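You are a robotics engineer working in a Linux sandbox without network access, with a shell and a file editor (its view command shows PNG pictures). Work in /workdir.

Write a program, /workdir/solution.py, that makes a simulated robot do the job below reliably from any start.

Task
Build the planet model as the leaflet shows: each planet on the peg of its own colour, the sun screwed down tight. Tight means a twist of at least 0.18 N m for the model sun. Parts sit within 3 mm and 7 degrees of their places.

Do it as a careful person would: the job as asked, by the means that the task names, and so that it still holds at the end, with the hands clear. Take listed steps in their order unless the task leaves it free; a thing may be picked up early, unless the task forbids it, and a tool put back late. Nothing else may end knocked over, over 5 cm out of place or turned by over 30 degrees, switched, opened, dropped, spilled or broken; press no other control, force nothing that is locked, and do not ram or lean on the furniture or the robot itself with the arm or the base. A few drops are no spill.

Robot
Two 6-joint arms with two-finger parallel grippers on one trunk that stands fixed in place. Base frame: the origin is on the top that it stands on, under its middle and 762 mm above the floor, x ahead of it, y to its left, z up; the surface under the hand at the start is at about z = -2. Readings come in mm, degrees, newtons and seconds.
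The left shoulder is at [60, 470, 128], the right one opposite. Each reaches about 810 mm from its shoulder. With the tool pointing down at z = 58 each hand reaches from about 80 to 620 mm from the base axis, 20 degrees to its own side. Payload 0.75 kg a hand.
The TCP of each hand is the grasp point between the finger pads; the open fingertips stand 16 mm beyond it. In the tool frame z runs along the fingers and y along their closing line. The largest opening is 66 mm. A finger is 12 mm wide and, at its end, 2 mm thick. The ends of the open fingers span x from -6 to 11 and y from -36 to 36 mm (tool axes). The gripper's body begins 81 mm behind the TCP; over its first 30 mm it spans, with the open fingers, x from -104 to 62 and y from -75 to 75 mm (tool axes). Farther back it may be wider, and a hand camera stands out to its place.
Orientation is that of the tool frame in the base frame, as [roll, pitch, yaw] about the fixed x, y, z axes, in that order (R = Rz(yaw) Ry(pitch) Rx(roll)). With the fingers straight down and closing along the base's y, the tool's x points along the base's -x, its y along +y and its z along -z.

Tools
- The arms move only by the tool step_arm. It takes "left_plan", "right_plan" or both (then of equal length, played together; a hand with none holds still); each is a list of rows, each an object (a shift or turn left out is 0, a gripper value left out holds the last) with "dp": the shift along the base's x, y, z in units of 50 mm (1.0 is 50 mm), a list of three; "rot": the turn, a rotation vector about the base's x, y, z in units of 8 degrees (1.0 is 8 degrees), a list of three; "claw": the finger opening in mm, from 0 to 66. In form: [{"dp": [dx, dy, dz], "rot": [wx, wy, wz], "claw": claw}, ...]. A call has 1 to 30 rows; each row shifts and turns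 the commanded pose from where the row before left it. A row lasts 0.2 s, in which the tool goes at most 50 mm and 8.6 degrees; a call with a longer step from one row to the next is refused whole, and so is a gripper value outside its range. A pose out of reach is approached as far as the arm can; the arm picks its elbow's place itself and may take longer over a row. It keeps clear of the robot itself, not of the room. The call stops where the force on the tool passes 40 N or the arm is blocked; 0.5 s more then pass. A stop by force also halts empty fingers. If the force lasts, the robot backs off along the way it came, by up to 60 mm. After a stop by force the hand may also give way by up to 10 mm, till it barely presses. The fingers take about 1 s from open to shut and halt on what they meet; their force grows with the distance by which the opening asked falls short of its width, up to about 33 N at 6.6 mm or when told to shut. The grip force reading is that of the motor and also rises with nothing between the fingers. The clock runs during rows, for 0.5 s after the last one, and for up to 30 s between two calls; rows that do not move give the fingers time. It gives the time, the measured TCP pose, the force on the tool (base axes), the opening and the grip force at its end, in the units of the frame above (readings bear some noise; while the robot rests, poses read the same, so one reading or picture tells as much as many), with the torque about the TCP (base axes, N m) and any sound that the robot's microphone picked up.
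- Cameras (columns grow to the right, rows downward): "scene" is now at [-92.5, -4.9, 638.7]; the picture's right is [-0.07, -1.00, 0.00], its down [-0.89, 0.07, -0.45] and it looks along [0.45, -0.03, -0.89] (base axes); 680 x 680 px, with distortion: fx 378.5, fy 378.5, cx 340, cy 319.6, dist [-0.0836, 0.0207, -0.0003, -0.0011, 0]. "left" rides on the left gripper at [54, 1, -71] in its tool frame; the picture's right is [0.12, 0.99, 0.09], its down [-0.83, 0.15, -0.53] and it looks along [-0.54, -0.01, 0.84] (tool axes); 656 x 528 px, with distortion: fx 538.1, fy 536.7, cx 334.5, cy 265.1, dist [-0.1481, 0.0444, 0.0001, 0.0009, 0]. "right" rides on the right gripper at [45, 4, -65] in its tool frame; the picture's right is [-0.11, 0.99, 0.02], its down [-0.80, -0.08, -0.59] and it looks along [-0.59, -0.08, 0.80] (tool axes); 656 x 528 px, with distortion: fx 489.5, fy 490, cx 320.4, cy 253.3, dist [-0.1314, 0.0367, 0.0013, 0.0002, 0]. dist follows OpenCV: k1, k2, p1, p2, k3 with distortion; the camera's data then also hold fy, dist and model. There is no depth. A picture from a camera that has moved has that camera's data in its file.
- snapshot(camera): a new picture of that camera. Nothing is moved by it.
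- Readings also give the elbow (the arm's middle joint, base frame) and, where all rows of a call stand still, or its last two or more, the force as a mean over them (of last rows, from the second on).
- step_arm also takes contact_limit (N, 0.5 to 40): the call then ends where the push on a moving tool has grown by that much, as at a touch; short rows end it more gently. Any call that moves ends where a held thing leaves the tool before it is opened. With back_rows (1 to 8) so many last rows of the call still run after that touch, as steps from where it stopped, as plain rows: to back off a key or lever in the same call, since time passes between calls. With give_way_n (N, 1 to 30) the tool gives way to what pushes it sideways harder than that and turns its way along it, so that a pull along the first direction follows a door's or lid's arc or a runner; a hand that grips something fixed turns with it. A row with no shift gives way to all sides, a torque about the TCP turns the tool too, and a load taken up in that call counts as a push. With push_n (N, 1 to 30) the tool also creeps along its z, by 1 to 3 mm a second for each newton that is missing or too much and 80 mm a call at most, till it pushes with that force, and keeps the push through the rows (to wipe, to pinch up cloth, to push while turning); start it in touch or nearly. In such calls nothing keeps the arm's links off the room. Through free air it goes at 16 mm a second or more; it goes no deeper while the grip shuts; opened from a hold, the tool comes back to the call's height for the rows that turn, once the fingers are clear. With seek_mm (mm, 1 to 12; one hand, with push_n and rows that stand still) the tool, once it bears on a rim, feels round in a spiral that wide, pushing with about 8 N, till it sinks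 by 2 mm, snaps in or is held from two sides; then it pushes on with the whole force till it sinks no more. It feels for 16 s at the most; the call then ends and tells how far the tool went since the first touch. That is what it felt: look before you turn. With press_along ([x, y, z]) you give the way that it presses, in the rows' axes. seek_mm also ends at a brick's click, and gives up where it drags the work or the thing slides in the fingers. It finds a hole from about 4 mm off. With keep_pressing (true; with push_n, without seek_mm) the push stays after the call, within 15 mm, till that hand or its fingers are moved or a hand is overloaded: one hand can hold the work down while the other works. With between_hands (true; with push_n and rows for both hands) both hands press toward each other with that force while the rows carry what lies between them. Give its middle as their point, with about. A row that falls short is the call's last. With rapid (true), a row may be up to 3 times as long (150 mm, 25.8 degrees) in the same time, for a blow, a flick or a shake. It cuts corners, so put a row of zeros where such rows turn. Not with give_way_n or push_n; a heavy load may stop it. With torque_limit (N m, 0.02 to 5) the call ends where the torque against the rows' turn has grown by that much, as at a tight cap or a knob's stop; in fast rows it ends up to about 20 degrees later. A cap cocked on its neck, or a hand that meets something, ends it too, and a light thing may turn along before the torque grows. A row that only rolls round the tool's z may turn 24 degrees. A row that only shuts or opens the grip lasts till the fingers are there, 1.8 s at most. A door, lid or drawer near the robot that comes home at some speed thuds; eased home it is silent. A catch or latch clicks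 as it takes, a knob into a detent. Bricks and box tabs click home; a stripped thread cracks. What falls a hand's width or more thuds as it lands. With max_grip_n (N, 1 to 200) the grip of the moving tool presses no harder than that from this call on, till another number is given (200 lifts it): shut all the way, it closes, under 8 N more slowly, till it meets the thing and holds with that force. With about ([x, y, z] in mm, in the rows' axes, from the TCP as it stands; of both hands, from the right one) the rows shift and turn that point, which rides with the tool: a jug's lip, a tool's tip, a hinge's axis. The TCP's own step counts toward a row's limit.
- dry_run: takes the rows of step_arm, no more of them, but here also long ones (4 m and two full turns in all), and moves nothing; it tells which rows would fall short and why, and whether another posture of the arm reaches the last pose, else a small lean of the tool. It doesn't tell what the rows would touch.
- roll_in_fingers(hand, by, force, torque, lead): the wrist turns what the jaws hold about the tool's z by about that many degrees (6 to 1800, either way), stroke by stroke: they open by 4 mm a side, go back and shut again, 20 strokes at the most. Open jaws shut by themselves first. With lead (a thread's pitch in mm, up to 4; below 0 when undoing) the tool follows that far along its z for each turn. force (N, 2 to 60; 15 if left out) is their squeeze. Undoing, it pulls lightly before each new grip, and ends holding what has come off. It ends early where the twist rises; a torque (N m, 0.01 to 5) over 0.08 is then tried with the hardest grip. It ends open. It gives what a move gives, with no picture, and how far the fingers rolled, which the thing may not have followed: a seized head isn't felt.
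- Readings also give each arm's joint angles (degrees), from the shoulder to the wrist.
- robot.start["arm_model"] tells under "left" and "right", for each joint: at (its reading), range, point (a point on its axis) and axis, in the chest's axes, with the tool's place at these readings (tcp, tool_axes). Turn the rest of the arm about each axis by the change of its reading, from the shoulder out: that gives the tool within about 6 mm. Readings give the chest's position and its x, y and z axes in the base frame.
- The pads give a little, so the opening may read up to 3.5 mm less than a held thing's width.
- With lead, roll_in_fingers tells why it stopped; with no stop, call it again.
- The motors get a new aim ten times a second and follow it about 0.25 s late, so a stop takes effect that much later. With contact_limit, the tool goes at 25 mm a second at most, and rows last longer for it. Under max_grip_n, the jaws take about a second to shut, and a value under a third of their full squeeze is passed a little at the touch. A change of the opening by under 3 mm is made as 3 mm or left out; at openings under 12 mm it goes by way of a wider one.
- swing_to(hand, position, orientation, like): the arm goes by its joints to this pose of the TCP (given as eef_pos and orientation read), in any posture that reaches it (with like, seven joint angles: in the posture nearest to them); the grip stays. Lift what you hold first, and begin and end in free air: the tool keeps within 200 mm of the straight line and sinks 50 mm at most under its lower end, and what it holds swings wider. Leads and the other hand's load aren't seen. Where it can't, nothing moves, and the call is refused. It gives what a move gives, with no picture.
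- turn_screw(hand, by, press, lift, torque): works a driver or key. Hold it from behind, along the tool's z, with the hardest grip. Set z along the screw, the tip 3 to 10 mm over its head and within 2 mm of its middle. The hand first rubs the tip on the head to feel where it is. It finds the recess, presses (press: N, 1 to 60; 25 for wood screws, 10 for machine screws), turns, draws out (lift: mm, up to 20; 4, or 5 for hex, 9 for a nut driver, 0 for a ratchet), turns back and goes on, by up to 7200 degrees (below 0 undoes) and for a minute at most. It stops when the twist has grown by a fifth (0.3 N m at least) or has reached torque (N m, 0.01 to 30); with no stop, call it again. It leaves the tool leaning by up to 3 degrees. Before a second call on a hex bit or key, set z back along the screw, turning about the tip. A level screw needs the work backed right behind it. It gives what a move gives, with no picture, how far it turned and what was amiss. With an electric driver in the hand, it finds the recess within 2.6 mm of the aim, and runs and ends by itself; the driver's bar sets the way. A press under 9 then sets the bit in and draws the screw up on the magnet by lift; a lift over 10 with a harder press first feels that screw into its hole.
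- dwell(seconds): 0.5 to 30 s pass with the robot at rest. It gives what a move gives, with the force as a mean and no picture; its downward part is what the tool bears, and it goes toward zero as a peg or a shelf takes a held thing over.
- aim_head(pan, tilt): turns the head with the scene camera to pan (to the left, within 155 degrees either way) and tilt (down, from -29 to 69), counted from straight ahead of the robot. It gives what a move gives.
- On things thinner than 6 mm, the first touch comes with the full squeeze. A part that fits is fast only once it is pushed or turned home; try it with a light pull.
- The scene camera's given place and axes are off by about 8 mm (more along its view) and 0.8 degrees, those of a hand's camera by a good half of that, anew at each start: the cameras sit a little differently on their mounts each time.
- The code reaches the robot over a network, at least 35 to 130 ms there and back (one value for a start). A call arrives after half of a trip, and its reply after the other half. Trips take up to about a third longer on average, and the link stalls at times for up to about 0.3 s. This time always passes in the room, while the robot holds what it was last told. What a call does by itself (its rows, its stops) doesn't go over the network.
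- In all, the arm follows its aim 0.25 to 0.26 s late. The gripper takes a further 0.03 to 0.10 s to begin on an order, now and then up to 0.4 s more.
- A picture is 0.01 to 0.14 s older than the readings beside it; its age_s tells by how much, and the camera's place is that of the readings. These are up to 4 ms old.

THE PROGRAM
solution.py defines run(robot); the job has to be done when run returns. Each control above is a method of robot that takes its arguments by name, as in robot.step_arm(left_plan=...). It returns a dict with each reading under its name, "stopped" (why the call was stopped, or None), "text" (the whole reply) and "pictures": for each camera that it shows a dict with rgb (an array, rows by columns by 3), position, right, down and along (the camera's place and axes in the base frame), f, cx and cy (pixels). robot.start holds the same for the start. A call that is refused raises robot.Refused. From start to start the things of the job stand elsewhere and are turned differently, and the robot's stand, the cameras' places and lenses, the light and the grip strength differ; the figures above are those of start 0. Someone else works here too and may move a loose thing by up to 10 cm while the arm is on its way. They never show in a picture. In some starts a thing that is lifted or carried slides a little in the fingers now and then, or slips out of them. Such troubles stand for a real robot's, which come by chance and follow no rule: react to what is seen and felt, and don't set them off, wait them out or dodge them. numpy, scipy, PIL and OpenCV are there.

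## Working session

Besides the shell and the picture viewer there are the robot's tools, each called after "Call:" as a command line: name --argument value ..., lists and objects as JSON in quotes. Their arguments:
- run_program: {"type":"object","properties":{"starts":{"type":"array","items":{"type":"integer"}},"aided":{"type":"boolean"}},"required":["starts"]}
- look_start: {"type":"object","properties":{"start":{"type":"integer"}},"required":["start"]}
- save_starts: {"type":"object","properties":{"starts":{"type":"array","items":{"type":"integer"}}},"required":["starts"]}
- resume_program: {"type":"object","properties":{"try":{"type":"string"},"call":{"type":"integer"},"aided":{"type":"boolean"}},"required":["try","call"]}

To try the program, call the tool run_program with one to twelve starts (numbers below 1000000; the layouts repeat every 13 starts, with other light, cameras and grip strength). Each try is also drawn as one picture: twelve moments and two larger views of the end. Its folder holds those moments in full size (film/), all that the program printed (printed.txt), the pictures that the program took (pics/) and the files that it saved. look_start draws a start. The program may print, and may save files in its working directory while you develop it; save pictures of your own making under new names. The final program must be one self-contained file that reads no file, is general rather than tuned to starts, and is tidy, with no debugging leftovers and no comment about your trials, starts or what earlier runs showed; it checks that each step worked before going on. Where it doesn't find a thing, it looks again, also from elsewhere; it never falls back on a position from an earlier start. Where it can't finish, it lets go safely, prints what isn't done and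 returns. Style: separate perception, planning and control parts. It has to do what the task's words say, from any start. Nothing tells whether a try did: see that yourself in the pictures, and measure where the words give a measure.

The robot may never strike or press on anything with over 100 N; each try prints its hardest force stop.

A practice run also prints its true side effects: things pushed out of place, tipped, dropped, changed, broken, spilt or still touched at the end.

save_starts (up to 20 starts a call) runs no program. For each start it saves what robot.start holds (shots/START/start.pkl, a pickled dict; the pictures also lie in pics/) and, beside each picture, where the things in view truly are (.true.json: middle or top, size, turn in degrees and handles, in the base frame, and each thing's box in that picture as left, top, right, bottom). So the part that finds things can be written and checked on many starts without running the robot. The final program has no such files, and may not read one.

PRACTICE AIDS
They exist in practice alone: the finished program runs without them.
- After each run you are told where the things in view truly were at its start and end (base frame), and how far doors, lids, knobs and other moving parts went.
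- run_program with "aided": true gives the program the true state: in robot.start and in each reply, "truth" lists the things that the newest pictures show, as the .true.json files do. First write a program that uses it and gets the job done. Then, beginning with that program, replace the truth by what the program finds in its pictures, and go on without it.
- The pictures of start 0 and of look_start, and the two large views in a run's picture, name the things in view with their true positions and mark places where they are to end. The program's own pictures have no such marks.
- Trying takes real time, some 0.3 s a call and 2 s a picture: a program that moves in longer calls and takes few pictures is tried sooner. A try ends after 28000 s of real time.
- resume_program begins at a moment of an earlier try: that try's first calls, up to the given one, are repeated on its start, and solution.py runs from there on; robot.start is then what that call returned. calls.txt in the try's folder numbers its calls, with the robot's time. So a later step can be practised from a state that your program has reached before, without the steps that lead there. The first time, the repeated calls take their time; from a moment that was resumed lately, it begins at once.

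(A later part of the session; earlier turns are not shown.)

```bash
cd /workdir && python3 - <<'E'
import pickle, numpy as np
from scipy.spatial.transform import Rotation as R
np.set_printoptions(precision=3,suppress=True)
for s in range(13):
    d=pickle.load(open(f'/workdir/shots/{s}/start.pkl','rb'))
    for h in ('left','right'):
        p=d['pictures'][h]
        Rt=R.from_euler('xyz',d[h+'_orientation'],degrees=True).as_matrix()
        print(s,h,Rt.T@(p['position']-d[h+'_eef_pos']),Rt.T@p['right'],Rt.T@p['along'],p['f'],p['cx'],p['cy'],p['dist'][:2])
E
grep -E "^---|orbit" /tmp/all.txt | cut -c1-100
```

```text
0 left [ 55.512   0.128 -70.337] [0.124 0.989 0.087] [-0.54  -0.007  0.842] 538.1 334.5 265.1 [-0.148  0.044]
0 right [ 44.013   4.786 -65.1  ] [-0.107  0.994  0.021] [-0.588 -0.08   0.805] 489.5 320.4 253.3 [-0.131  0.037]
1 left [ 50.933  -4.    -64.915] [ 0.091  0.996 -0.001] [-0.565  0.053  0.824] 521.7 329.2 258.7 [-0.144  0.031]
1 right [ 49.191   2.37  -70.329] [ 0.02   1.    -0.007] [-0.635  0.017  0.773] 480.7 314.4 266.5 [-0.153  0.033]
2 left [ 51.933  -1.874 -65.596] [-0.022  1.    -0.016] [-0.555  0.002  0.832] 439.2 327.1 260.0 [-0.085  0.04 ]
2 right [ 51.802  -1.076 -66.655] [-0.068  0.995 -0.069] [-0.605  0.014  0.796] 504.8 328.6 258.3 [-0.1    0.014]
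3 left [ 48.196  -2.461 -69.656] [ 0.047  0.999 -0.007] [-0.577  0.032  0.817] 520.0 333.6 270.1 [-0.128  0.033]
3 right [ 55.09    3.567 -69.063] [-0.009  0.999  0.042] [-0.581 -0.04   0.813] 487.1 308.3 266.9 [-0.146  0.027]
4 left [ 53.113  -0.657 -64.276] [ 0.076  0.996 -0.056] [-0.553  0.089  0.828] 490.1 325.6 259.8 [-0.144  0.027]
4 right [ 51.314   4.096 -69.017] [0.036 0.998 0.042] [-0.612 -0.012  0.791] 490.0 346.8 255.1 [-0.086  0.015]
5 left [ 53.946  -9.418 -67.337] [-0.021  0.999 -0.034] [-0.509  0.019  0.86 ] 521.5 337.5 260.4 [-0.137  0.022]
5 right [ 47.354  -2.582 -69.314] [-0.149  0.989 -0.   ] [-0.609 -0.091  0.788] 559.1 308.3 261.4 [-0.155  0.031]
6 left [ 56.075  -0.683 -66.833] [0.036 0.998 0.061] [-0.616 -0.026  0.788] 532.7 331.2 253.6 [-0.158  0.034]
6 right [ 48.343   4.583 -70.74 ] [-0.11   0.993 -0.048] [-0.635 -0.033  0.772] 444.4 315.9 267.1 [-0.117  0.03 ]
7 left [ 50.439  -8.288 -67.317] [0.009 0.999 0.044] [-0.537 -0.032  0.843] 488.8 329.2 260.9 [-0.124  0.036]
7 right [ 52.164  -2.384 -65.819] [0.046 0.999 0.029] [-0.62   0.006  0.785] 493.9 317.0 257.9 [-0.149  0.028]
8 left [ 48.556  -6.247 -67.568] [ 0.036  0.997 -0.072] [-0.628  0.078  0.774] 483.2 337.1 275.1 [-0.101  0.021]
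8 right [ 49.804   8.486 -65.511] [0.011 0.999 0.037] [-0.54  -0.025  0.841] 435.1 328.0 273.7 [-0.113  0.034]
9 left [ 54.031  -1.667 -68.148] [-0.015  1.     0.013] [-0.545 -0.019  0.838] 474.9 319.4 258.6 [-0.121  0.034]
9 right [ 51.607   4.197 -68.794] [-0.142  0.989 -0.042] [-0.617 -0.055  0.785] 473.8 321.8 261.1 [-0.143  0.041]
10 left [ 53.003  -2.23  -69.194] [ 0.034  0.996 -0.078] [-0.631  0.082  0.771] 464.7 335.1 271.5 [-0.103  0.016]
10 right [ 48.823  10.084 -66.924] [0.024 0.999 0.022] [-0.624 -0.002  0.781] 506.1 329.8 253.6 [-0.157  0.045]
11 left [ 51.313  -8.388 -64.117] [0.102 0.989 0.108] [-0.644 -0.018  0.765] 452.6 339.3 260.1 [-0.081  0.016]
11 right [ 49.676   9.607 -64.802] [-0.108  0.994 -0.017] [-0.605 -0.052  0.794] 466.0 332.3 255.5 [-0.135  0.035]
12 left [ 53.317  -9.273 -69.884] [ 0.011  1.    -0.016] [-0.588  0.019  0.808] 528.6 317.7 267.7 [-0.112  0.037]
12 right [ 48.209   3.555 -65.935] [-0.037  0.999 -0.035] [-0.548  0.009  0.836] 489.8 333.2 255.7 [-0.141  0.036]
--- 0 [394.7, 471.0, 202.6] [348.1, -377.7, 323.4] [-4.2, 63.1] [0.2, -0.1, 128.0] [1.0, -0.0003, 0.
    white orbit arm [214.0, 232.0, 22.0] [210.0, 24.0, 22.0] 89.0 4 [3.0, 41.0]
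    orange orbit arm [264.0, 261.0, 22.0] [181.0, 24.0, 22.0] -86.0 0 [11.0, 33.0]
    pink orbit arm [311.0, 263.0, 22.0] [137.0, 34.0, 22.0] 89.0 0 [11.0, 33.0]
    purple orbit arm [381.0, 286.0, 22.0] [104.0, 34.0, 22.0] 90.0 0 [11.0, 33.0]
--- 1 [396.2, 469.9, 275.2] [306.7, -468.7, 280.8] [-13.1, 58.0] [0.0, -0.1, 127.8] [1.0, 0.0001, 0.
    white orbit arm [262.0, 175.0, 21.0] [206.0, 23.0, 21.0] 88.0 0 [10.0, 32.0]
    orange orbit arm [315.0, 172.0, 21.0] [177.0, 23.0, 21.0] 86.0 0 [10.0, 32.0]
    pink orbit arm [375.0, 194.0, 21.0] [135.0, 33.0, 21.0] 88.0 0 [10.0, 32.0]
    purple orbit arm [427.0, 177.0, 21.0] [102.0, 33.0, 21.0] -119.0 0 [10.0, 32.0]
--- 2 [395.7, 469.4, 257.7] [296.3, -341.4, 262.7] [-10.8, 65.0] [-0.0, 0.1, 127.9] [1.0, 0.0002, 0.
    white orbit arm [232.0, 183.0, 18.0] [204.0, 23.0, 21.0] 84.0 0 [7.0, 28.0]
    orange orbit arm [293.0, 179.0, 18.0] [176.0, 23.0, 21.0] 101.0 0 [7.0, 28.0]
    pink orbit arm [333.0, 193.0, 18.0] [133.0, 33.0, 21.0] 105.0 0 [7.0, 28.0]
    purple orbit arm [396.0, 193.0, 18.0] [101.0, 33.0, 21.0] 124.0 0 [7.0, 28.0]
--- 3 [394.8, 469.4, 202.6] [306.4, -285.2, 321.5] [-4.4, 56.1] [-0.2, 0.0, 127.9] [1.0, 0.0003, 0.0
    white orbit arm [210.0, 218.0, 23.0] [205.0, 23.0, 21.0] 89.0 0 [12.0, 33.0]
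    orange orbit arm [261.0, 219.0, 23.0] [176.0, 23.0, 21.0] -77.0 0 [12.0, 33.0]
    pink orbit arm [311.0, 263.0, 23.0] [134.0, 33.0, 21.0] 101.0 0 [12.0, 33.0]
    purple orbit arm [384.0, 239.0, 23.0] [101.0, 33.0, 21.0] -96.0 0 [12.0, 33.0]
--- 4 [395.2, 470.3, 249.2] [347.2, -459.3, 254.3] [-14.7, 48.3] [0.0, 0.1, 128.1] [1.0, 0.0, 0.0] [
    white orbit arm [266.0, 149.0, 22.0] [209.0, 24.0, 22.0] 93.0 0 [11.0, 33.0]
    orange orbit arm [312.0, 162.0, 22.0] [180.0, 24.0, 22.0] -86.0 0 [11.0, 33.0]
    pink orbit arm [360.0, 158.0, 22.0] [137.0, 33.0, 22.0] 97.0 0 [11.0, 33.0]
    purple orbit arm [407.0, 171.0, 22.0] [103.0, 33.0, 22.0] 119.0 0 [11.0, 33.0]
--- 5 [396.5, 471.1, 292.5] [317.8, -411.7, 297.8] [-11.4, 51.3] [0.1, -0.1, 128.0] [1.0, 0.0003, 0.
    white orbit arm [256.0, 170.0, 15.0] [201.0, 23.0, 21.0] -96.0 0 [5.0, 26.0]
    orange orbit arm [307.0, 174.0, 15.0] [173.0, 23.0, 21.0] -96.0 0 [5.0, 26.0]
    pink orbit arm [358.0, 180.0, 15.0] [131.0, 32.0, 21.0] -96.0 0 [5.0, 26.0]
    purple orbit arm [408.0, 176.0, 15.0] [99.0, 32.0, 21.0] -96.0 0 [5.0, 26.0]
--- 6 [395.1, 469.4, 252.2] [262.1, -369.4, 257.2] [-10.8, 45.1] [0.2, -0.0, 128.1] [1.0, 0.0, 0.0] 
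    white orbit arm [275.0, 165.0, 20.0] [210.0, 24.0, 22.0] -92.0 0 [10.0, 31.0]
    orange orbit arm [316.0, 171.0, 20.0] [181.0, 24.0, 22.0] 89.0 0 [10.0, 31.0]
    pink orbit arm [383.0, 177.0, 20.0] [137.0, 33.0, 22.0] -91.0 0 [10.0, 31.0]
    purple orbit arm [429.0, 183.0, 20.0] [104.0, 33.0, 22.0] 87.0 0 [10.0, 31.0]
--- 7 [287.9, 8.9, 227.4] [270.9, -319.1, 334.8] [-10.1, 61.8] [0.0, -0.0, 128.0] [1.0, 0.0004, 0.0]
    white orbit arm [211.0, 214.0, 22.0] [213.0, 24.0, 22.0] 100.0 0 [11.0, 33.0]
    orange orbit arm [271.0, 239.0, 22.0] [183.0, 24.0, 22.0] -79.0 0 [11.0, 33.0]
    pink orbit arm [314.0, 254.0, 22.0] [139.0, 34.0, 22.0] -83.0 0 [11.0, 33.0]
    purple orbit arm [363.0, 268.0, 22.0] [105.0, 34.0, 22.0] -84.0 0 [11.0, 33.0]
--- 8 [396.0, 469.4, 265.9] [312.6, -475.7, 271.6] [-10.5, 59.5] [-0.1, -0.2, 127.9] [1.0, 0.0, 0.0]
    white orbit arm [244.0, 176.0, 20.0] [206.0, 23.0, 21.0] 101.0 4 [2.0, 39.0]
    orange orbit arm [296.0, 210.0, 20.0] [177.0, 23.0, 21.0] 87.0 0 [10.0, 31.0]
    pink orbit arm [360.0, 226.0, 20.0] [134.0, 33.0, 21.0] -100.0 0 [10.0, 31.0]
    purple orbit arm [416.0, 216.0, 20.0] [101.0, 33.0, 21.0] 83.0 0 [10.0, 31.0]
--- 9 [397.0, 469.1, 290.2] [318.8, -269.7, 297.2] [-7.3, 51.2] [-0.0, 0.2, 128.1] [1.0, -0.0003, 0.
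    white orbit arm [245.0, 210.0, 19.0] [208.0, 23.0, 22.0] 100.0 0 [9.0, 30.0]
    orange orbit arm [296.0, 229.0, 19.0] [179.0, 23.0, 22.0] -80.0 0 [9.0, 30.0]
    pink orbit arm [349.0, 265.0, 19.0] [136.0, 33.0, 22.0] -79.0 0 [9.0, 30.0]
    purple orbit arm [410.0, 263.0, 19.0] [103.0, 33.0, 22.0] 114.0 0 [9.0, 30.0]
--- 10 [395.7, 469.9, 259.8] [362.9, -414.6, 264.6] [-6.7, 59.7] [-0.1, 0.0, 128.1] [1.0, -0.0001, 0
    white orbit arm [234.0, 205.0, 17.0] [202.0, 23.0, 21.0] 93.0 0 [6.0, 27.0]
    orange orbit arm [288.0, 227.0, 17.0] [173.0, 23.0, 21.0] -81.0 0 [6.0, 27.0]
    pink orbit arm [353.0, 217.0, 17.0] [132.0, 32.0, 21.0] -80.0 0 [6.0, 27.0]
    purple orbit arm [402.0, 239.0, 17.0] [99.0, 32.0, 21.0] 93.0 0 [6.0, 27.0]
--- 11 [394.9, 469.7, 202.6] [307.3, -284.0, 333.3] [-5.0, 56.3] [0.1, -0.0, 127.8] [1.0, 0.0, 0.0] 
    white orbit arm [241.0, 149.0, 15.0] [207.0, 23.0, 21.0] 99.0 4 [-4.0, 33.0]
    orange orbit arm [297.0, 183.0, 15.0] [178.0, 23.0, 21.0] 96.0 0 [4.0, 26.0]
    pink orbit arm [367.0, 174.0, 15.0] [135.0, 33.0, 21.0] 85.0 0 [4.0, 26.0]
    purple orbit arm [418.0, 180.0, 15.0] [102.0, 33.0, 21.0] -107.0 0 [4.0, 26.0]
--- 12 [286.7, 25.1, 224.1] [332.5, -389.9, 291.0] [-8.3, 58.5] [-0.1, -0.1, 128.2] [1.0, 0.0, 0.0] 
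    white orbit arm [264.0, 198.0, 20.0] [203.0, 23.0, 21.0] 78.0 0 [9.0, 31.0]
    orange orbit arm [315.0, 220.0, 20.0] [174.0, 23.0, 21.0] -102.0 0 [10.0, 31.0]
    pink orbit arm [363.0, 235.0, 20.0] [132.0, 32.0, 21.0] -98.0 0 [10.0, 31.0]
    purple orbit arm [414.0, 256.0, 20.0] [100.0, 32.0, 21.0] 78.0 0 [10.0, 31.0]
```

View /workdir/runs/002_start11/pics/000_scene.png

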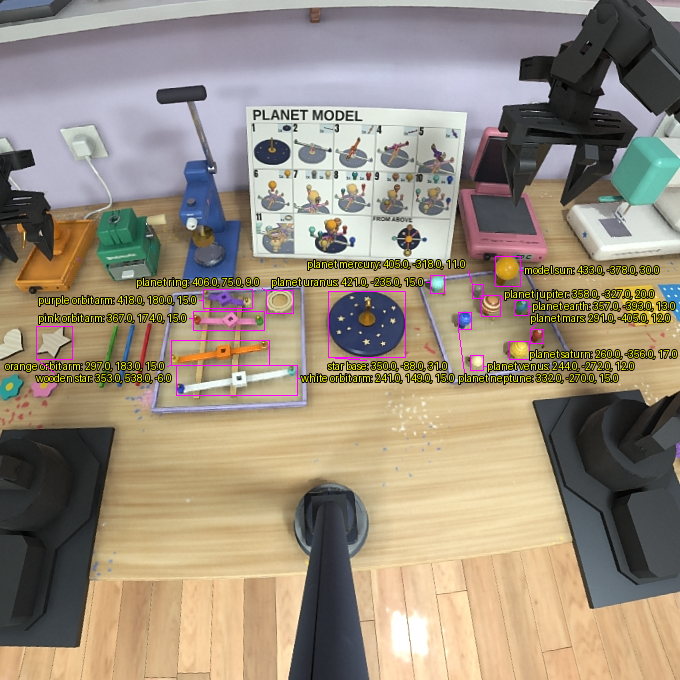

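```bash
mkdir -p /workdir/dev && cd /workdir && cat > dev/xlib.py <<'E'
import numpy as np, pickle, time
from scipy.spatial.transform import Rotation as Rot
np.set_printoptions(precision=2,suppress=True,linewidth=200)
def RM(o): return Rot.from_euler('xyz',o,degrees=True).as_matrix()
def down(yaw,pitch=0.0,roll=0.0):
    # yaw 0: camera behind the fingers, looking along +x; pitch>0: fingers point forward
    return Rot.from_euler('z',yaw,degrees=True).as_matrix()@Rot.from_euler('y',-pitch,degrees=True).as_matrix()@Rot.from_euler('x',roll,degrees=True).as_matrix()@np.diag([-1.,1,-1])
LOG=[]
class X:
    def __init__(s,robot):
        s.r=robot; s.last=robot.start
        s.cmd={h:(np.array(s.last[h+'_eef_pos'],float),RM(s.last[h+'_orientation'])) for h in('left','right')}
        s.truth={t['name']:t for t in robot.start.get('truth',[])}
        s.rec('start',robot.start)
    def rec(s,tag,r):
        if 'left_eef_pos' in r: s.last=r
        for t in r.get('truth',[]) or []: s.truth[t['name']]=t
        LOG.append((tag,{h:(c[0].copy(),c[1].copy()) for h,c in s.cmd.items()},r))
    def pose(s,h): return np.array(s.last[h+'_eef_pos'],float),RM(s.last[h+'_orientation'])
    def move(s,h,p,R=None,claw=None,step=30,rest=0,tag='',**kw):
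        p0,R0=s.cmd[h]; p=np.array(p,float); R=R0 if R is None else R
        rv=Rot.from_matrix(R@R0.T).as_rotvec(degrees=True)
        n=max(1,int(np.ceil(max(np.linalg.norm(p-p0)/step,np.linalg.norm(rv)/8))))
        rows=[{'dp':list((p-p0)/50/n),'rot':list(rv/8/n)} for _ in range(n)]+[{'dp':[0,0,0]} for _ in range(rest)]
        if claw is not None: rows[0]['claw']=claw
        while rows:
            r=s.r.step_arm(**{h+'_plan':rows[:30]},**kw); rows=rows[30:]
        s.cmd[h]=(p,R); s.rec('move '+h+' '+tag,r)
        s.show(h,tag)
        return r
    def show(s,h,tag=''):
        r=s.last; p,R=s.cmd[h]; q,Q=s.pose(h)
        print(len(LOG)-1,tag,h,'t',r['t'],'cmd',p,'err',q-p,'rot',Rot.from_matrix(Q@R.T).as_rotvec(degrees=True),'F',r[h+'_force'],'T',r[h+'_ft_torque'],'w',r[h+'_gripper_width'],r[h+'_finger_force'],'J',r[h+'_joint angles'],r['stopped'],list(r.get('pictures',{})))
    def snap(s,c):
        r=s.r.snapshot(camera=c); s.rec('snap '+c,r); return r
    def save(s):
        pickle.dump(LOG,open('log.pkl','wb'))
E
cat > dev/e1.py <<'E'
def run(robot):
    x=X(robot); T=x.truth
    try:
        b=np.array(T['star base']['centre'])
        w=np.array(T['white orbit arm']['centre']); pk=np.array(T['pink orbit arm']['centre']); ring=np.array(T['planet ring']['centre'])
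        r=x.move('left',[pk[0]-40,pk[1]-20,200],down(0,-25)); print(r['text']); print(r.keys())
        r=x.snap('left'); print(r['text']); print(r.keys())
        x.move('left',[w[0],w[1],90],down(0,0)); x.snap('left')
        x.move('left',[pk[0],pk[1],70],down(0,0)); x.snap('left')
        x.move('left',[ring[0]-10,ring[1],60],down(0,0)); x.snap('left')
        x.move('left',[ring[0]-10,ring[1],160],down(0,0))
        x.move('left',[b[0],b[1],160],down(-45,0)); x.snap('left')
        x.move('left',[b[0],b[1],110],down(-45,0)); x.snap('left'); x.snap('scene')
        x.move('left',[b[0]-25,b[1]+25,70],down(-45,30)); x.snap('left'); x.snap('scene')
        x.move('left',[b[0]-30,b[1]+30,160],down(-45,30))
        x.move('left',[330,60,170],down(-10,35)); x.snap('left'); x.snap('scene')
        x.move('left',[300,300,200],down(0,0))
        j=np.array(T['planet jupiter']['centre']); sat=np.array(T['planet saturn']['centre']); sun=np.array(T['model sun']['centre'])
        x.move('right',[j[0]-30,j[1],220],down(0,-25)); x.snap('right')
        x.move('right',[sat[0],sat[1],90],down(0,0)); x.snap('right')
        x.move('right',[j[0],j[1],90],down(0,0)); x.snap('right')
        x.move('right',[j[0],j[1]-50,100],down(0,25)); x.snap('right');x.snap('scene')
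        x.move('right',[j[0],j[1]-50,200],down(0,25))
        x.move('right',[400,-60,120],down(0,35)); x.snap('right')
        x.move('right',[400,-60,200],down(0,35)); x.snap('right')
        x.move('right',[400,60,200],down(0,35)); x.snap('right')
        x.move('right',[400,60,120],down(0,35)); x.snap('right'); x.snap('scene')
    finally: x.save()
E
cat dev/xlib.py dev/e1.py > solution.py
```

```text
(no output)
```

Call:
run_program --starts '[0]' --aided true

```text
start 0: the program ran to its end; ended at 33 s after 41 calls; force stops 0; side effects: none; picture: runs/003_start0/film.png
truly, at the start (base frame, mm): star base middle [290.0, -23.0, 39.0], turned -55.0 degrees; white orbit arm middle [214.0, 232.0, 22.0], turned 89.0 degrees; orange orbit arm middle [264.0, 261.0, 22.0], turned -86.0 degrees; pink orbit arm middle [311.0, 263.0, 22.0], turned 89.0 degrees; purple orbit arm middle [381.0, 286.0, 22.0], turned 90.0 degrees; planet mercury middle [186.0, -267.0, 18.0], turned 18.0 degrees; planet venus middle [280.0, -408.0, 20.0], turned -91.0 degrees; planet earth middle [222.0, -388.0, 20.0], turned -110.0 degrees; planet mars middle [342.0, -284.0, 19.0], turned -68.0 degrees; planet jupiter middle [288.0, -314.0, 27.0], turned 134.0 degrees; planet saturn middle [189.0, -333.0, 24.0], turned 173.0 degrees; planet uranus middle [272.0, -227.0, 23.0], turned 22.0 degrees; planet neptune middle [339.0, -209.0, 22.0], turned 119.0 degrees; planet ring middle [377.0, 175.0, 16.0], turned -79.0 degrees; model sun middle [365.0, -386.0, 38.0], turned 50.0 degrees; crank sharpener crank middle [518.0, 412.0, 90.0], turned to -0.0 degrees (shut 0.0, open 360.0)
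truly, at the end (base frame, mm): star base middle [290.0, -23.0, 39.0], turned -55.0 degrees; white orbit arm middle [214.0, 232.0, 22.0], turned 89.0 degrees; orange orbit arm middle [264.0, 261.0, 22.0], turned -86.0 degrees; pink orbit arm middle [311.0, 263.0, 22.0], turned 89.0 degrees; purple orbit arm middle [381.0, 286.0, 22.0], turned 90.0 degrees; planet mercury middle [186.0, -267.0, 18.0], turned 18.0 degrees; planet earth middle [222.0, -388.0, 20.0], turned -110.0 degrees; planet saturn middle [189.0, -333.0, 24.0], turned 173.0 degrees; planet uranus middle [272.0, -227.0, 23.0], turned 22.0 degrees; planet neptune middle [339.0, -209.0, 22.0], turned 119.0 degrees; planet ring middle [377.0, 175.0, 16.0], turned -79.0 degrees; leaflet middle [585.0, 9.0, 131.0], turned -89.0 degrees; motif dial middle [468.0, 310.0, 140.0], turned to 70.0 degrees (shut 0.0, open 70.0); parts tray middle [291.0, 253.0, 8.0], turned -86.0 degrees; motif press ram middle [501.0, 310.0, 94.0], slid to -0.0 (shut 0.0, open 36.0); blunt pencil middle [277.0, 415.0, 2.0], turned 92.0 degrees
truly, parts that move: crank sharpener crank turns from 0 (shut) to 360 (open) degrees: -0 at the start, -0 to -0 on the way, -0 at the end; motif dial turns from 0 (shut) to 70 (open) degrees: 70 at the start, 70 to 70 on the way, 70 at the end; motif press ram slides from 0 (shut) to 36 (open) mm: -0 at the start, -0 to -0 on the way, -0 at the end
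0.5, 89.0, 20.1] None []
15  left t 12.9 cmd [265.   2.  70.] err [  1.2   2.  -11. ] rot [1.28 0.42 0.24] F [1.9, -3.2, -0.5] T [0.04, 0.03, 0.05] w 66.0 0.1 J [71.1, 21.2, 0.0, 99.3, -22.3, 35.7, 41.6] None []
18  left t 14.3 cmd [260.   7. 160.] err [  2.5   3.9 -16.3] rot [1.59 0.1  0.09] F [0.1, -0.5, -1.8] T [-0.02, -0.02, 0.0] w 66.0 0.2 J [71.4, 13.5, 0.0, 93.4, -17.7, 48.6, 35.1] None []
19  left t 15.9 cmd [330.  60. 170.] err [-1.1  0.9 -3.4] rot [ 0.63 -0.22 -0.34] F [-0.2, 3.1, -0.9] T [-0.09, 0.05, -0.05] w 66.0 0.1 J [68.3, 13.9, 0.0, 90.6, -34.3, 60.6, 71.0] None []
22  left t 18.4 cmd [300. 300. 200.] err [ 4.5 -1.3 -0.5] rot [ 0.8 -0.5 -0.1] F [2.0, -1.6, 0.6] T [-0.04, -0.09, 0.03] w 66.0 0.1 J [35.6, -11.1, 0.0, 107.8, -0.9, 83.4, 35.6] None []
23  right t 20.1 cmd [ 258. -314.  220.] err [-0.2 -2.2  4.7] rot [ 0.18 -1.    0.02] F [-0.1, -0.2, 1.5] T [-0.07, 0.07, 0.02] w 66.0 0.0 J [28.8, -7.5, 0.0, 102.5, 11.9, 106.0, 29.9] None []
25  right t 21.7 cmd [ 189. -333.   90.] err [-0.9 -1.2  3.4] rot [-0.3 -0.   0. ] F [1.4, 2.3, 0.7] T [-0.05, 0.07, 0.01] w 66.0 0.1 J [46.9, -27.1, 0.0, 142.6, -0.1, 64.8, 46.8] None []
27  right t 23.1 cmd [ 288. -314.   90.] err [-6.8 -4.  -0.2] rot [-0.4  0.1  0.1] F [-1.1, -1.2, 0.0] T [-0.04, 0.04, -0.01] w 66.0 0.2 J [34.7, -10.0, 0.0, 128.7, -0.3, 61.6, 34.6] None []
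29  right t 24.5 cmd [ 288. -364.  100.] err [-2.4 -0.4  0.6] rot [-0.18  0.4  -0.38] F [2.1, 1.6, 0.3] T [-0.03, 0.08, -0.03] w 66.0 0.0 J [36.8, -27.9, 0.0, 145.5, -21.2, 44.5, 49.9] None []
32  right t 26.0 cmd [ 288. -364.  200.] err [-2.6 -1.2 -5.1] rot [-0.64  0.4   0.11] F [-0.3, -0.4, -1.5] T [0.02, -0.05, 0.05] w 66.0 0.0 J [36.9, -34.4, 0.0, 130.6, -16.4, 65.0, 41.0] None []
33  right t 29.0 cmd [400. -60. 120.] err [-3.4 -4.3 -3.9] rot [-0.82  0.2   0.03] F [-1.7, -3.5, -0.4] T [0.08, 0.0, 0.06] w 66.0 0.0 J [61.3, 24.8, 0.0, 83.7, -36.0, 59.3, 76.4] None []
35  right t 30.2 cmd [400. -60. 200.] err [ -0.6  -2.2 -19.9] rot [-2.14  0.57 -0.08] F [-0.5, -0.1, -1.9] T [0.04, -0.05, 0.09] w 66.0 0.1 J [61.3, 23.4, 0.0, 73.2, -32.8, 70.3, 68.4] None []
37  right t 31.7 cmd [400.  60. 200.] err [ -3.6 -17.3  -9.5] rot [-1.15  0.19  0.3 ] F [-2.6, -2.0, -1.1] T [0.01, -0.03, 0.04] w 66.0 0.2 J [66.7, 54.7, 0.0, 15.4, -32.0, 94.5, 58.9] None []
39  right t 33.1 cmd [400.  60. 120.] err [ -5.  -17.9 -21. ] rot [-1.9   0.58  0.19] F [2.8, 7.2, 0.1] T [-0.01, 0.02, -0.03] w 66.0 0.1 J [66.8, 48.3, 0.0, 45.3, -33.1, 75.4, 71.3] None []
```

```bash
cd /workdir/runs/003_start0 && ls . pics film && head -c 5000 printed.txt | grep -v "^truth" | cut -c1-600; head -5 calls.txt
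cat > /workdir/dev/mont.py <<'E'
import sys,pickle
from PIL import Image,ImageDraw
# usage: mont.py run out cols idx...
L=pickle.load(open(f'{sys.argv[1]}/log.pkl','rb'))
cols=int(sys.argv[3]); idx=[int(a) for a in sys.argv[4:]]
ims=[]
for i in idx:
    for c,p in L[i][2]['pictures'].items():
        im=Image.fromarray(p['rgb']); ImageDraw.Draw(im).text((3,3),f'{i} {c}',fill=(255,255,0)); ims.append(im)
w=max(i.width for i in ims);h=max(i.height for i in ims)
W=Image.new('RGB',(w*cols,h*((len(ims)+cols-1)//cols)))
for k,im in enumerate(ims): W.paste(im,((k%cols)*w,(k//cols)*h))
W.save(sys.argv[2])
E
python3 /workdir/dev/mont.py . /tmp/a.png 2 2 4 6 8;python3 /workdir/dev/mont.py . /tmp/b.png 2 11 13 16 20; python3 /workdir/dev/mont.py . /tmp/c.png 2 24 26 28 30
```

```text
.:
calls.txt
film
film.png
log.pkl
pics
printed.txt
solution.py

film:
00_0s.png
01_5s.png
02_10s.png
03_11s.png
04_13s.png
05_16s.png
06_16s.png
07_22s.png
08_25s.png
09_30s.png
10_33s.png
11_33s.png

pics:
000_left.json
000_left.png
000_right.json
000_right.png
000_scene.json
000_scene.png
002_left.json
002_left.png
004_left.json
004_left.png
007_left.json
007_left.png
009_left.json
009_left.png
012_left.json
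012_left.png
015_left.json
015_left.png
016_scene.json
016_scene.png
018_left.json
018_left.png
019_scene.json
019_scene.png
022_left.json
022_left.png
023_scene.json
023_scene.png
026_right.json
026_right.png
029_right.json
029_right.png
031_right.json
031_right.png
033_right.json
033_right.png
034_scene.json
034_scene.png
037_right.json
037_right.png
040_right.json
040_right.png
042_right.json
042_right.png
044_right.json
044_right.png
045_scene.json
045_scene.png
1  left t 2.4 cmd [271. 243. 200.] err [-1.   3.6 -0.9] rot [ 0.64 -0.4  -0.29] F [-2.7, 1.5, -0.2] T [0.0, -0.13, 0.03] w 66.0 0.1 J [37.6, 2.7, 0.0, 95.8, 14.5, 101.6, 37.7] None []
t: 2.4
left_eef_pos: [270.0, 246.6, 199.1]
left_orientation: [179.3, -24.6, -180.0]
left_force: [-2.7, 1.5, -0.2]
left_ft_torque: [0.0, -0.13, 0.03]
left_gripper_width: 66.0
left_finger_force: 0.1
left_joint angles: [37.6, 2.7, 0.0, 95.8, 14.5, 101.6, 37.7]
left_elbow: [117.9, 425.0, 424.8]
right_eef_pos: [348.3, -377.5, 323.6]
right_orientation: [-179.9, -0.6, -179.9]
right_force: [2.2, -0.2, 3.4]
right_ft_torque: [-0.04, 0.08, 0.0]
right_gripper_width: 66.0
right_finger_force: 0.0
right_joint angles: [17.7, -7.7, 0.0, 80.2, 0.1, 108.1, 17.6]
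right_elbow: [78.0, -464.0, 432.8]
left joints allow a turn about the tool's z of: [210.0, -130.0]
chest position: [0.2, -0.1, 128.0]
chest axes: [[1.0, 0.0, 0.0], [0.0, 1.0, 0.0], [0.0, 0.0, 1.0]]
head pan, tilt: [-4.2, 63.1]
dict_keys(['stopped', 'text', 't', 'left_eef_pos', 'left_orientation', 'left_force', 'left_ft_torque', 'left_gripper_width', 'left_finger_force', 'left_joint angles', 'left_elbow', 'right_eef_pos', 'right_orientation', 'right_force', 'right_ft_torque', 'right_gripper_width', 'right_finger_force', 'right_joint angles', 'right_elbow', "left joints allow a turn about the tool's z of", 'chest position', 'chest axes', 'head pan, tilt', 'truth', 'pictures'])
taken
dict_keys(['stopped', 'text', 'taken', 'truth', 'pictures'])
3  left t 4.0 cmd [214. 232.  90.] err [0.1 1.5 1.3] rot [0.9 0.  0. ] F [1.5, -1.4, -0.2] T [0.05, 0.04, 0.05] w 66.0 0.0 J [57.2, -7.3, 0.0, 125.6, -0.5, 62.5, 57.5] None []
5  left t 5.4 cmd [311. 263.  70.] err [-4.4  4.5  0.9] rot [ 0.8 -0.2 -0.2] F [-1.6, 1.7, 0.2] T [0.04, 0.06, 0.0] w 66.0 0.1 J [39.9, 0.9, 0.0, 120.5, -0.8, 59.0, 40.1] None []
7  left t 6.8 cmd [367. 175.  60.] err [-2.3  4.8 -0.5] rot [ 0.7 -0.4 -0.2] F [-2.7, 3.0, -0.1] T [-0.04, -0.06, -0.01] w 66.0 0.1 J [44.0, 18.8, 0.0, 97.7, -0.8, 63.7, 44.0] None []
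9  left t 8.2 cmd [367. 175. 160.] err [  0.4   3.1 -12.6] rot [ 1.7   0.5  -0.01] F [0.0, -0.1, -2.5] T [-0.03, -0.07, 0.0] w 66.0 0.1 J [43.9, 14.9, 0.0, 85.8, -0.8, 80.9, 44.0] None []
10  left t 10.4 cmd [290. -23. 160.] err [-0.2  2.6 -4.3] rot [ 0.14 -0.42  0.2 ] F [-2.7, 6.0, -1.4] T [-0.05, -0.02, 0.04] w 66.0 0.0 J [65.1, 42.0, 0.0, 39.6, -0.4, 98.5, 20.1] None []
12  left t 11.4 cmd [290. -23. 110.] err [ 0.   0.8 -6.7] rot [ 0.64 -0.21 -0.  ] F [1.7, -4.0, 1.2] T [0.05, 0.01, 0.02] w 66.0 0.2 J [65.1, 42.0, 0.0, 49.5, -0.5, 89.0, 20.1] None []
15  left t 12.9 cmd [265.   2.  70.] err [  1.2   2.  -11. ] rot [1.28 0.42 0.24] F [1.9, -3.2, -0.5] T [0.04, 0.03, 0.05] w 66.0 0.1 J [71.1, 21.2, 0.0, 99.3, -22.3, 35.7, 41.6] None []
18  left t 14.3 cmd [260.   7. 160.] err [  2.5   3.9 -16.3] rot [1.59 0.1  0.09] F [0.1, -0.5, -1.8] T [-0.02, -0.02, 0.0] w 66.0 0.2 J [71.4, 13.5, 0.0, 93.4, -17.7, 48.6, 35.1] None []
19  left t 15.9 cmd [330.  60. 170.] err [-1.1  0.9 -3.4] rot [ 0.63 -0.22 -0.34] F [-0.2, 3.1, -0.9] T [-0.09, 0.05, -0.05] w 66.0 0.1 J [68.3, 13.9, 0.0, 90.6, -34.3, 60.6, 71.0] None []
22  left t 18.4 cmd [300. 300. 200.] err [ 4.5 -1.3 -0.5] rot [ 0.8 -0.5 -0.1] F [2.0, -1.6, 0.6] T [-0.04, -0.09, 0.03] w 66.0 0.1 J [35.6, -11.1, 0.0, 107.8, -0.9, 83.4, 35.6] None []
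23  right t 20.1 cmd [ 258. -314.  220.] err [-0.2 -2.2  4.7] rot [ 0.18 -1.    0.02] F [-0.1, -0.2, 1.5] T [-0.07, 0.07, 0.02] w 66.0 0.0 J [28.8, -7.5, 0.0, 102.5, 11.9, 106.0, 29.9] None []
25  right t 21.7 cmd [ 189. -333.   90.] err [-0.9 -1.2  3.4] rot [-0.3 -0.   0. ] F [1.4, 2.3, 0.7] T [-0.05, 0.07, 0.01] w 66.0 0.1 J [46.9, -27.1, 0.0, 142.6, -0.1, 64.8, 46.8] None []
27  right t 23.1 cmd [ 288. -314.   90.] err [-6.8 -4.  -0.2] rot [-0.4  0.1  0.1] F [-1.1, -1.2, 0.0] T [-0.04, 0.04, -0.01] w 66.0 0.2 J [34.7, -10.0, 0.0, 128.7, -0.3, 61.6, 34.6] None []
29  right t 24.5 cmd [ 288. -364.  100.] err [-2.4 -0.4  0.6] rot [-0.18  0.4  -0.38] F [2.1, 1.6, 0.3] T [-0.03, 0.08, -0.03] w 66.0 0.0 J [36.8, -27.9, 0.0, 145.5, -21.2, 44.5, 49.9] None []
32  right t 26.0 cmd [ 288. -364.  200.] err [-2.6 -1.2 -5.1] rot [-0.64  0.4   0.11] F [-0.3, -0.4, -1.5] T [0.02, -0.05, 0.05] w 66.0 0.0 J [36.9, -34.4, 0.0, 130.6, -16.4, 65.0, 41.0] None []
33  right t 29.0 cmd [400. -60. 120.] err [-3.4 -4.3 -3.9] rot [-0.82  0.2   0.03] F [-1.7, -3.5, -0.4] T [0.08, 0.0, 0.06] w 66.0 0.0 J [61.3, 24.8, 0.0, 83.7, -36.0, 59.3, 76.4] None []
35  right t 30.2 cmd [400. -60. 200.] err [ -0.6  -2.2 -19.9] rot [-2.14  0.57 -0.08] F [-0.5, -0.1, -1.9] T [0.04, -0.05, 0.09] w 66.0 0.1 J [61.3, 23.4, 0.0, 73.2, -32.8, 70.3, 68.4] None []
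37  right t 31.7 cmd [400.  60. 200.] err [ -3.6 -17.3  -9.5] rot [-1.15  0.19  0.3 ] F [-2.6, -2.0, -1.1] T [0.01, -0.03, 0.04] w 66.0 0.2 J [66.7, 54.7, 0.0, 15.4, -32.0, 94.5, 58.9] None []
39  right t 33.1 cmd [400.  60. 120.] err [ -5.  -17.9 -21. ] rot [-1.9   0.58  0.19] F [2.8, 7.2, 0.1] T [-0.01, 0.02, -0.03] w 66
1 2.4 s step_arm
2 2.4 s snapshot
3 4.0 s step_arm
4 4.0 s snapshot
5 5.4 s step_arm
```

View /tmp/a.png

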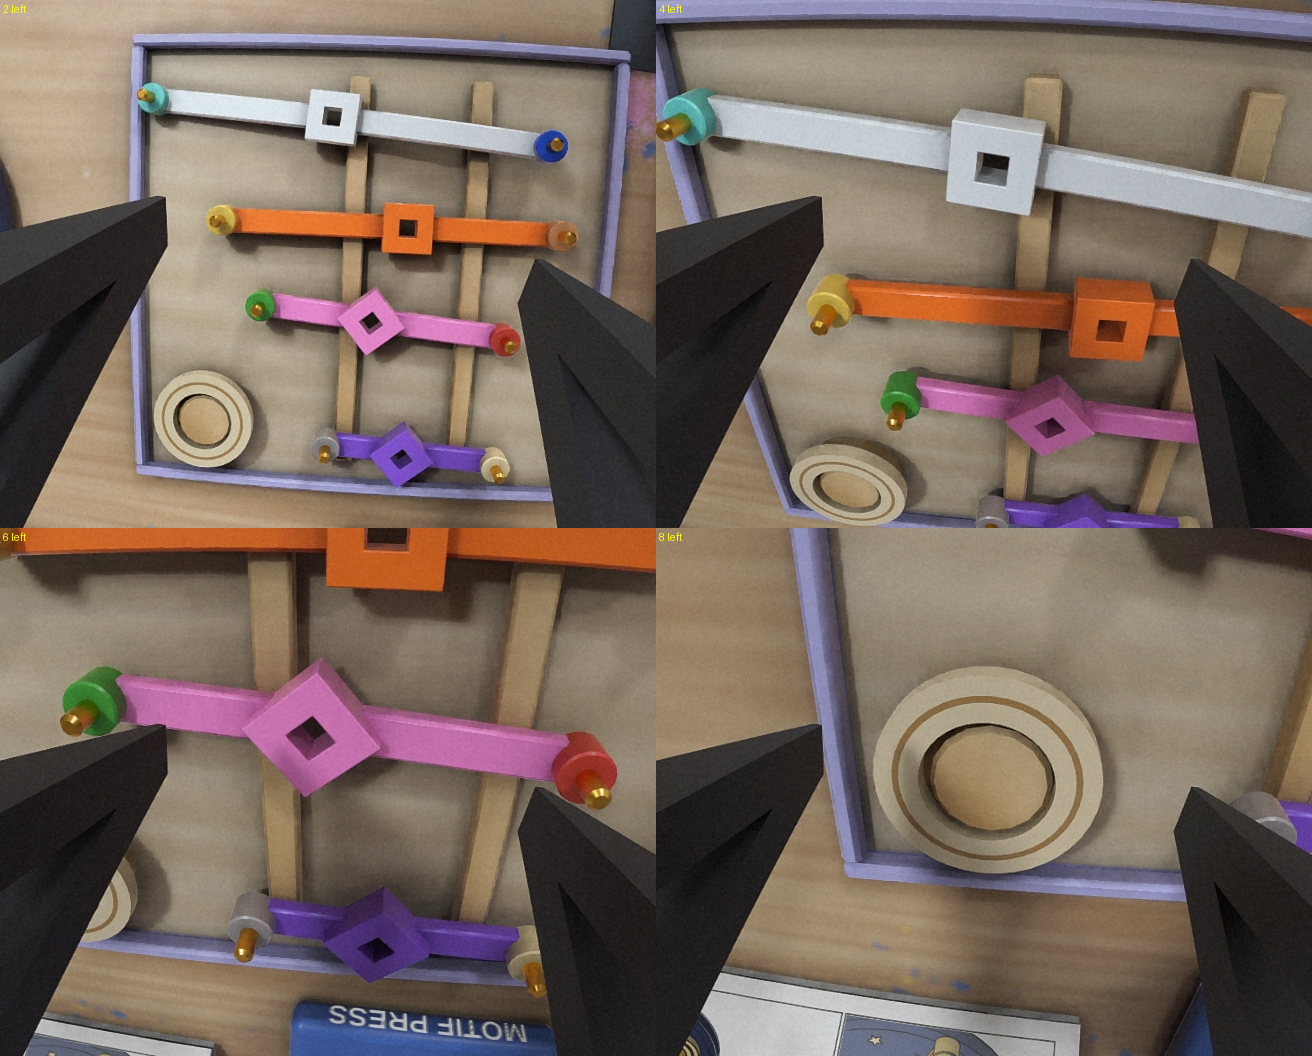

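View /tmp/b.png

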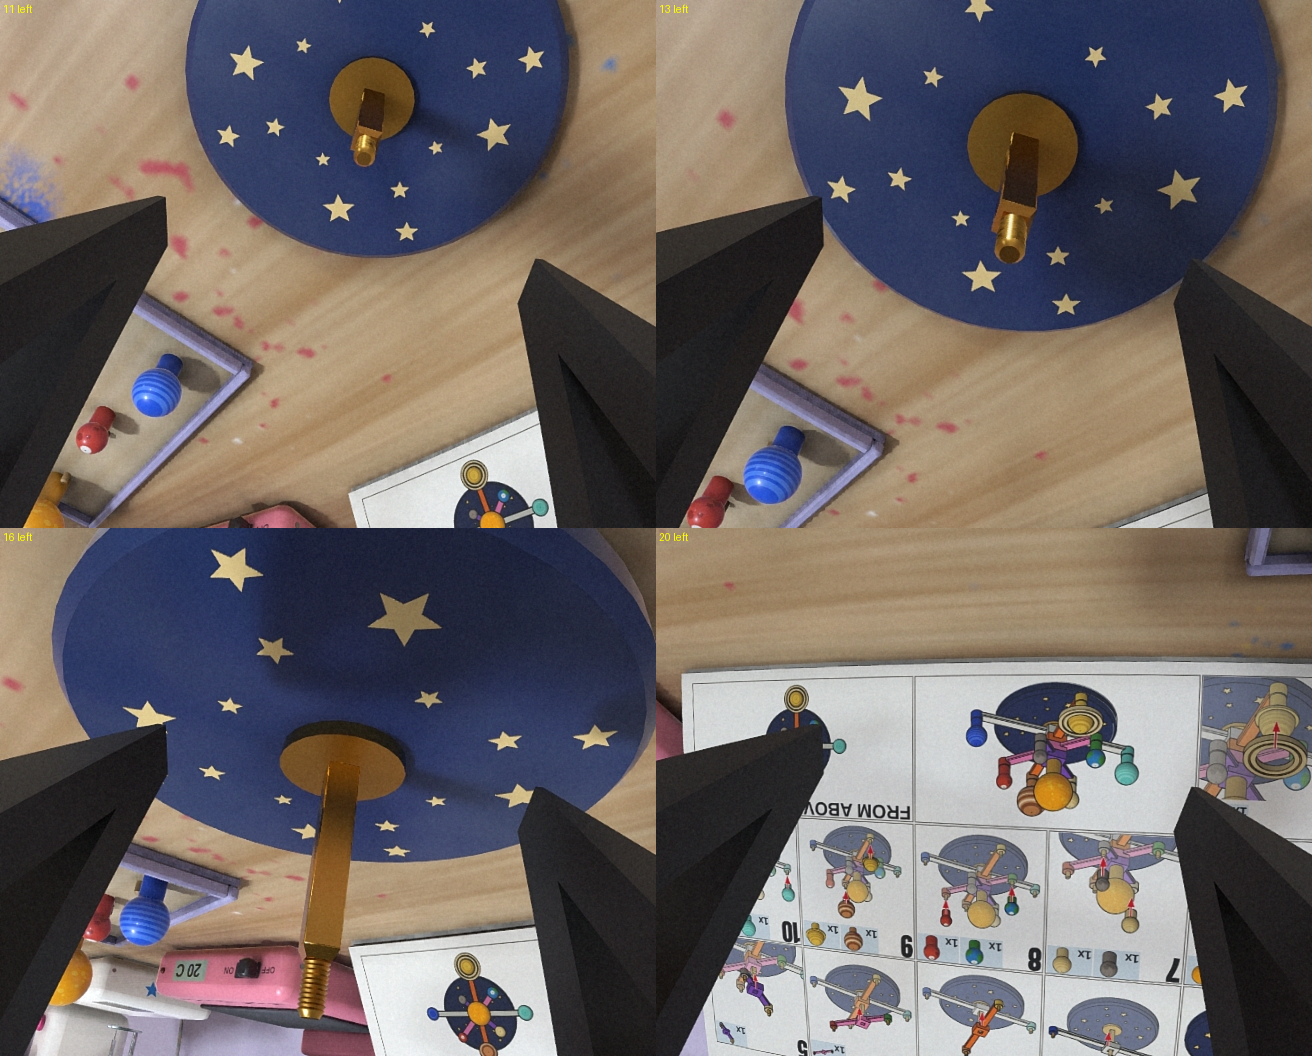

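View /tmp/c.png

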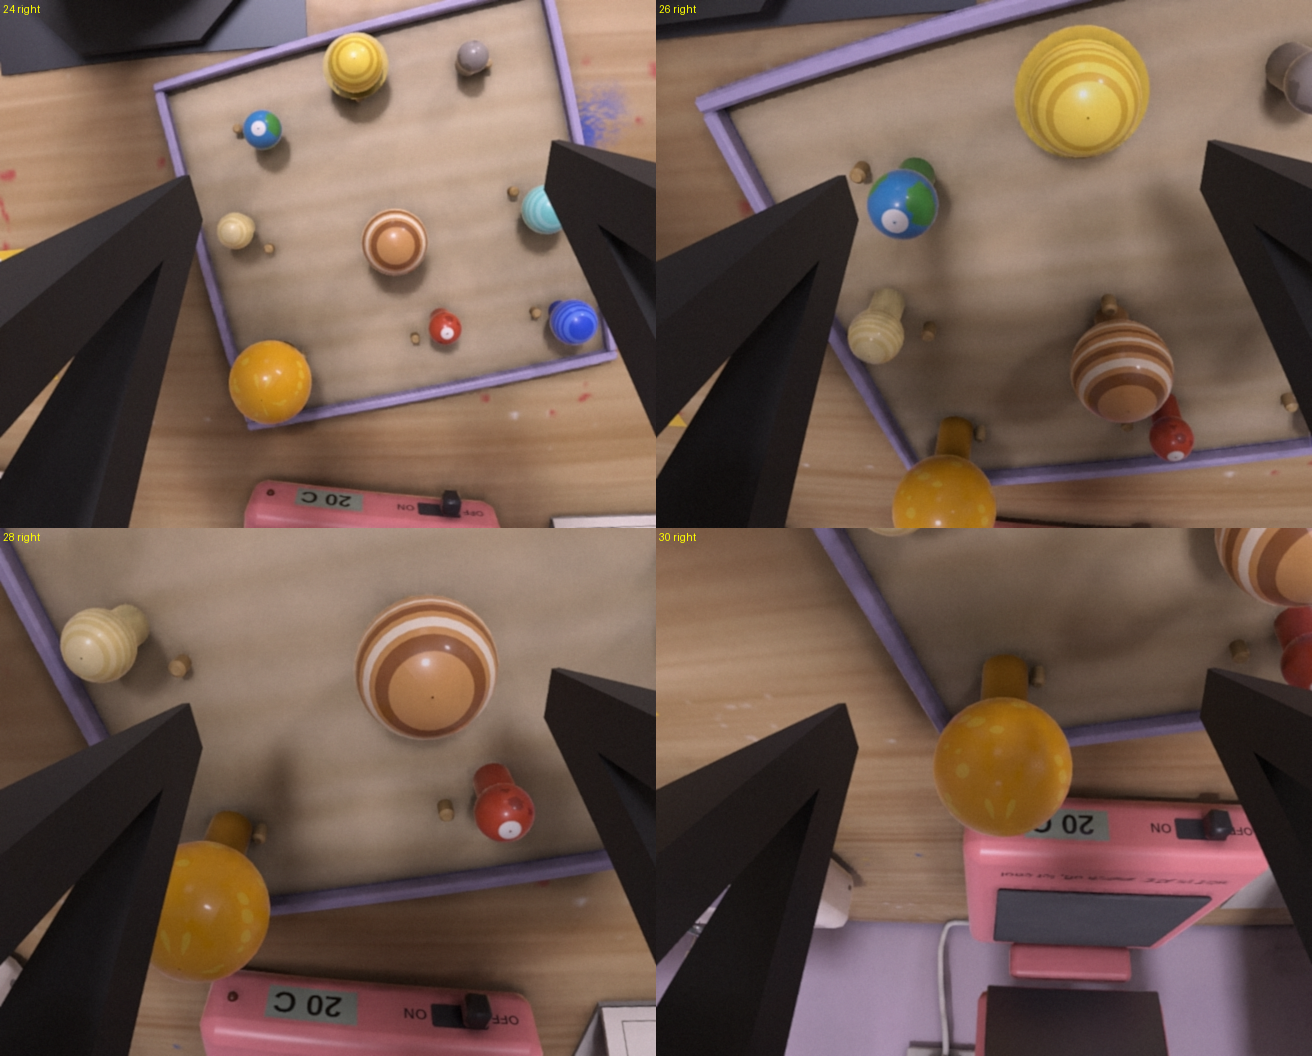

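```bash
cd /workdir/runs/003_start0 && python3 - <<'E'
import pickle
from PIL import Image
L=pickle.load(open('log.pkl','rb'))
W=Image.new('RGB',(1312,1056))
for k,i in enumerate([38,36,40,34]):
    W.paste(Image.fromarray(L[i][2]['pictures']['right']['rgb']).rotate(180),((k%2)*656,(k//2)*528))
W.save('/tmp/a.png')
W=Image.new('RGB',(1400,700))
W.paste(Image.fromarray(L[20][2]['pictures']['left']['rgb']).crop((290,130,510,320)).rotate(180).resize((810,700),Image.LANCZOS),(0,0))
W.paste(Image.fromarray(L[16][2]['pictures']['left']['rgb']).crop((415,410,545,528)).rotate(180).resize((590,535),Image.LANCZOS),(810,0))
W.save('/tmp/b.png')
names={}
for tag,c,r in L:
    for t in r.get('truth',[]): names[t['name']]=t
for n,t in names.items():
    if 'planet' not in n and 'orbit' not in n: print({k:v for k,v in t.items() if k!='box'})
E
```

```text
{'name': 'star base', 'centre': [290.0, -23.0, 39.0], 'size': [148.0, 148.0, 81.0], 'yaw': -55.0, 'tilt': 0, 'foot_top_z': [-2.0, 79.0]}
{'name': 'model sun', 'centre': [365.0, -386.0, 38.0], 'size': [47.0, 47.0, 69.0], 'yaw': 50.0, 'tilt': 0, 'foot_top_z': [3.0, 72.0]}
{'name': 'crank sharpener crank', 'centre': [518.0, 412.0, 90.0], 'handles': [[519.0, 402.0, 102.0]], 'moves': 'turns', 'axis': [-0.1, 1.0, 0.0], 'pivot': [516.0, 435.0, 67.0], 'now': -0.0, 'shut_open': [0.0, 360.0]}
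{'name': 'parts tray', 'centre': [291.0, 253.0, 8.0], 'size': [252.0, 242.0, 19.0], 'yaw': -86.0, 'tilt': 0, 'foot_top_z': [-2.0, 18.0]}
{'name': 'motif dial', 'centre': [468.0, 310.0, 140.0], 'handles': [[465.0, 310.0, 140.0]], 'moves': 'turns', 'axis': [1.0, 0.01, 0.0], 'pivot': [476.0, 310.0, 140.0], 'now': 70.0, 'shut_open': [0.0, 70.0]}
{'name': 'leaflet', 'centre': [585.0, 9.0, 131.0], 'size': [420.0, 193.0, 265.0], 'yaw': -89.0, 'tilt': 0, 'foot_top_z': [-2.0, 264.0]}
{'name': 'motif press ram', 'centre': [501.0, 310.0, 94.0], 'moves': 'slides', 'axis': [0.0, 0.0, -1.0], 'now': -0.0, 'shut_open': [0.0, 36.0]}
{'name': 'blunt pencil', 'centre': [277.0, 415.0, 2.0], 'size': [9.0, 9.0, 147.0], 'yaw': 92.0, 'tilt': 90, 'foot_top_z': [-3.0, 8.0]}
```

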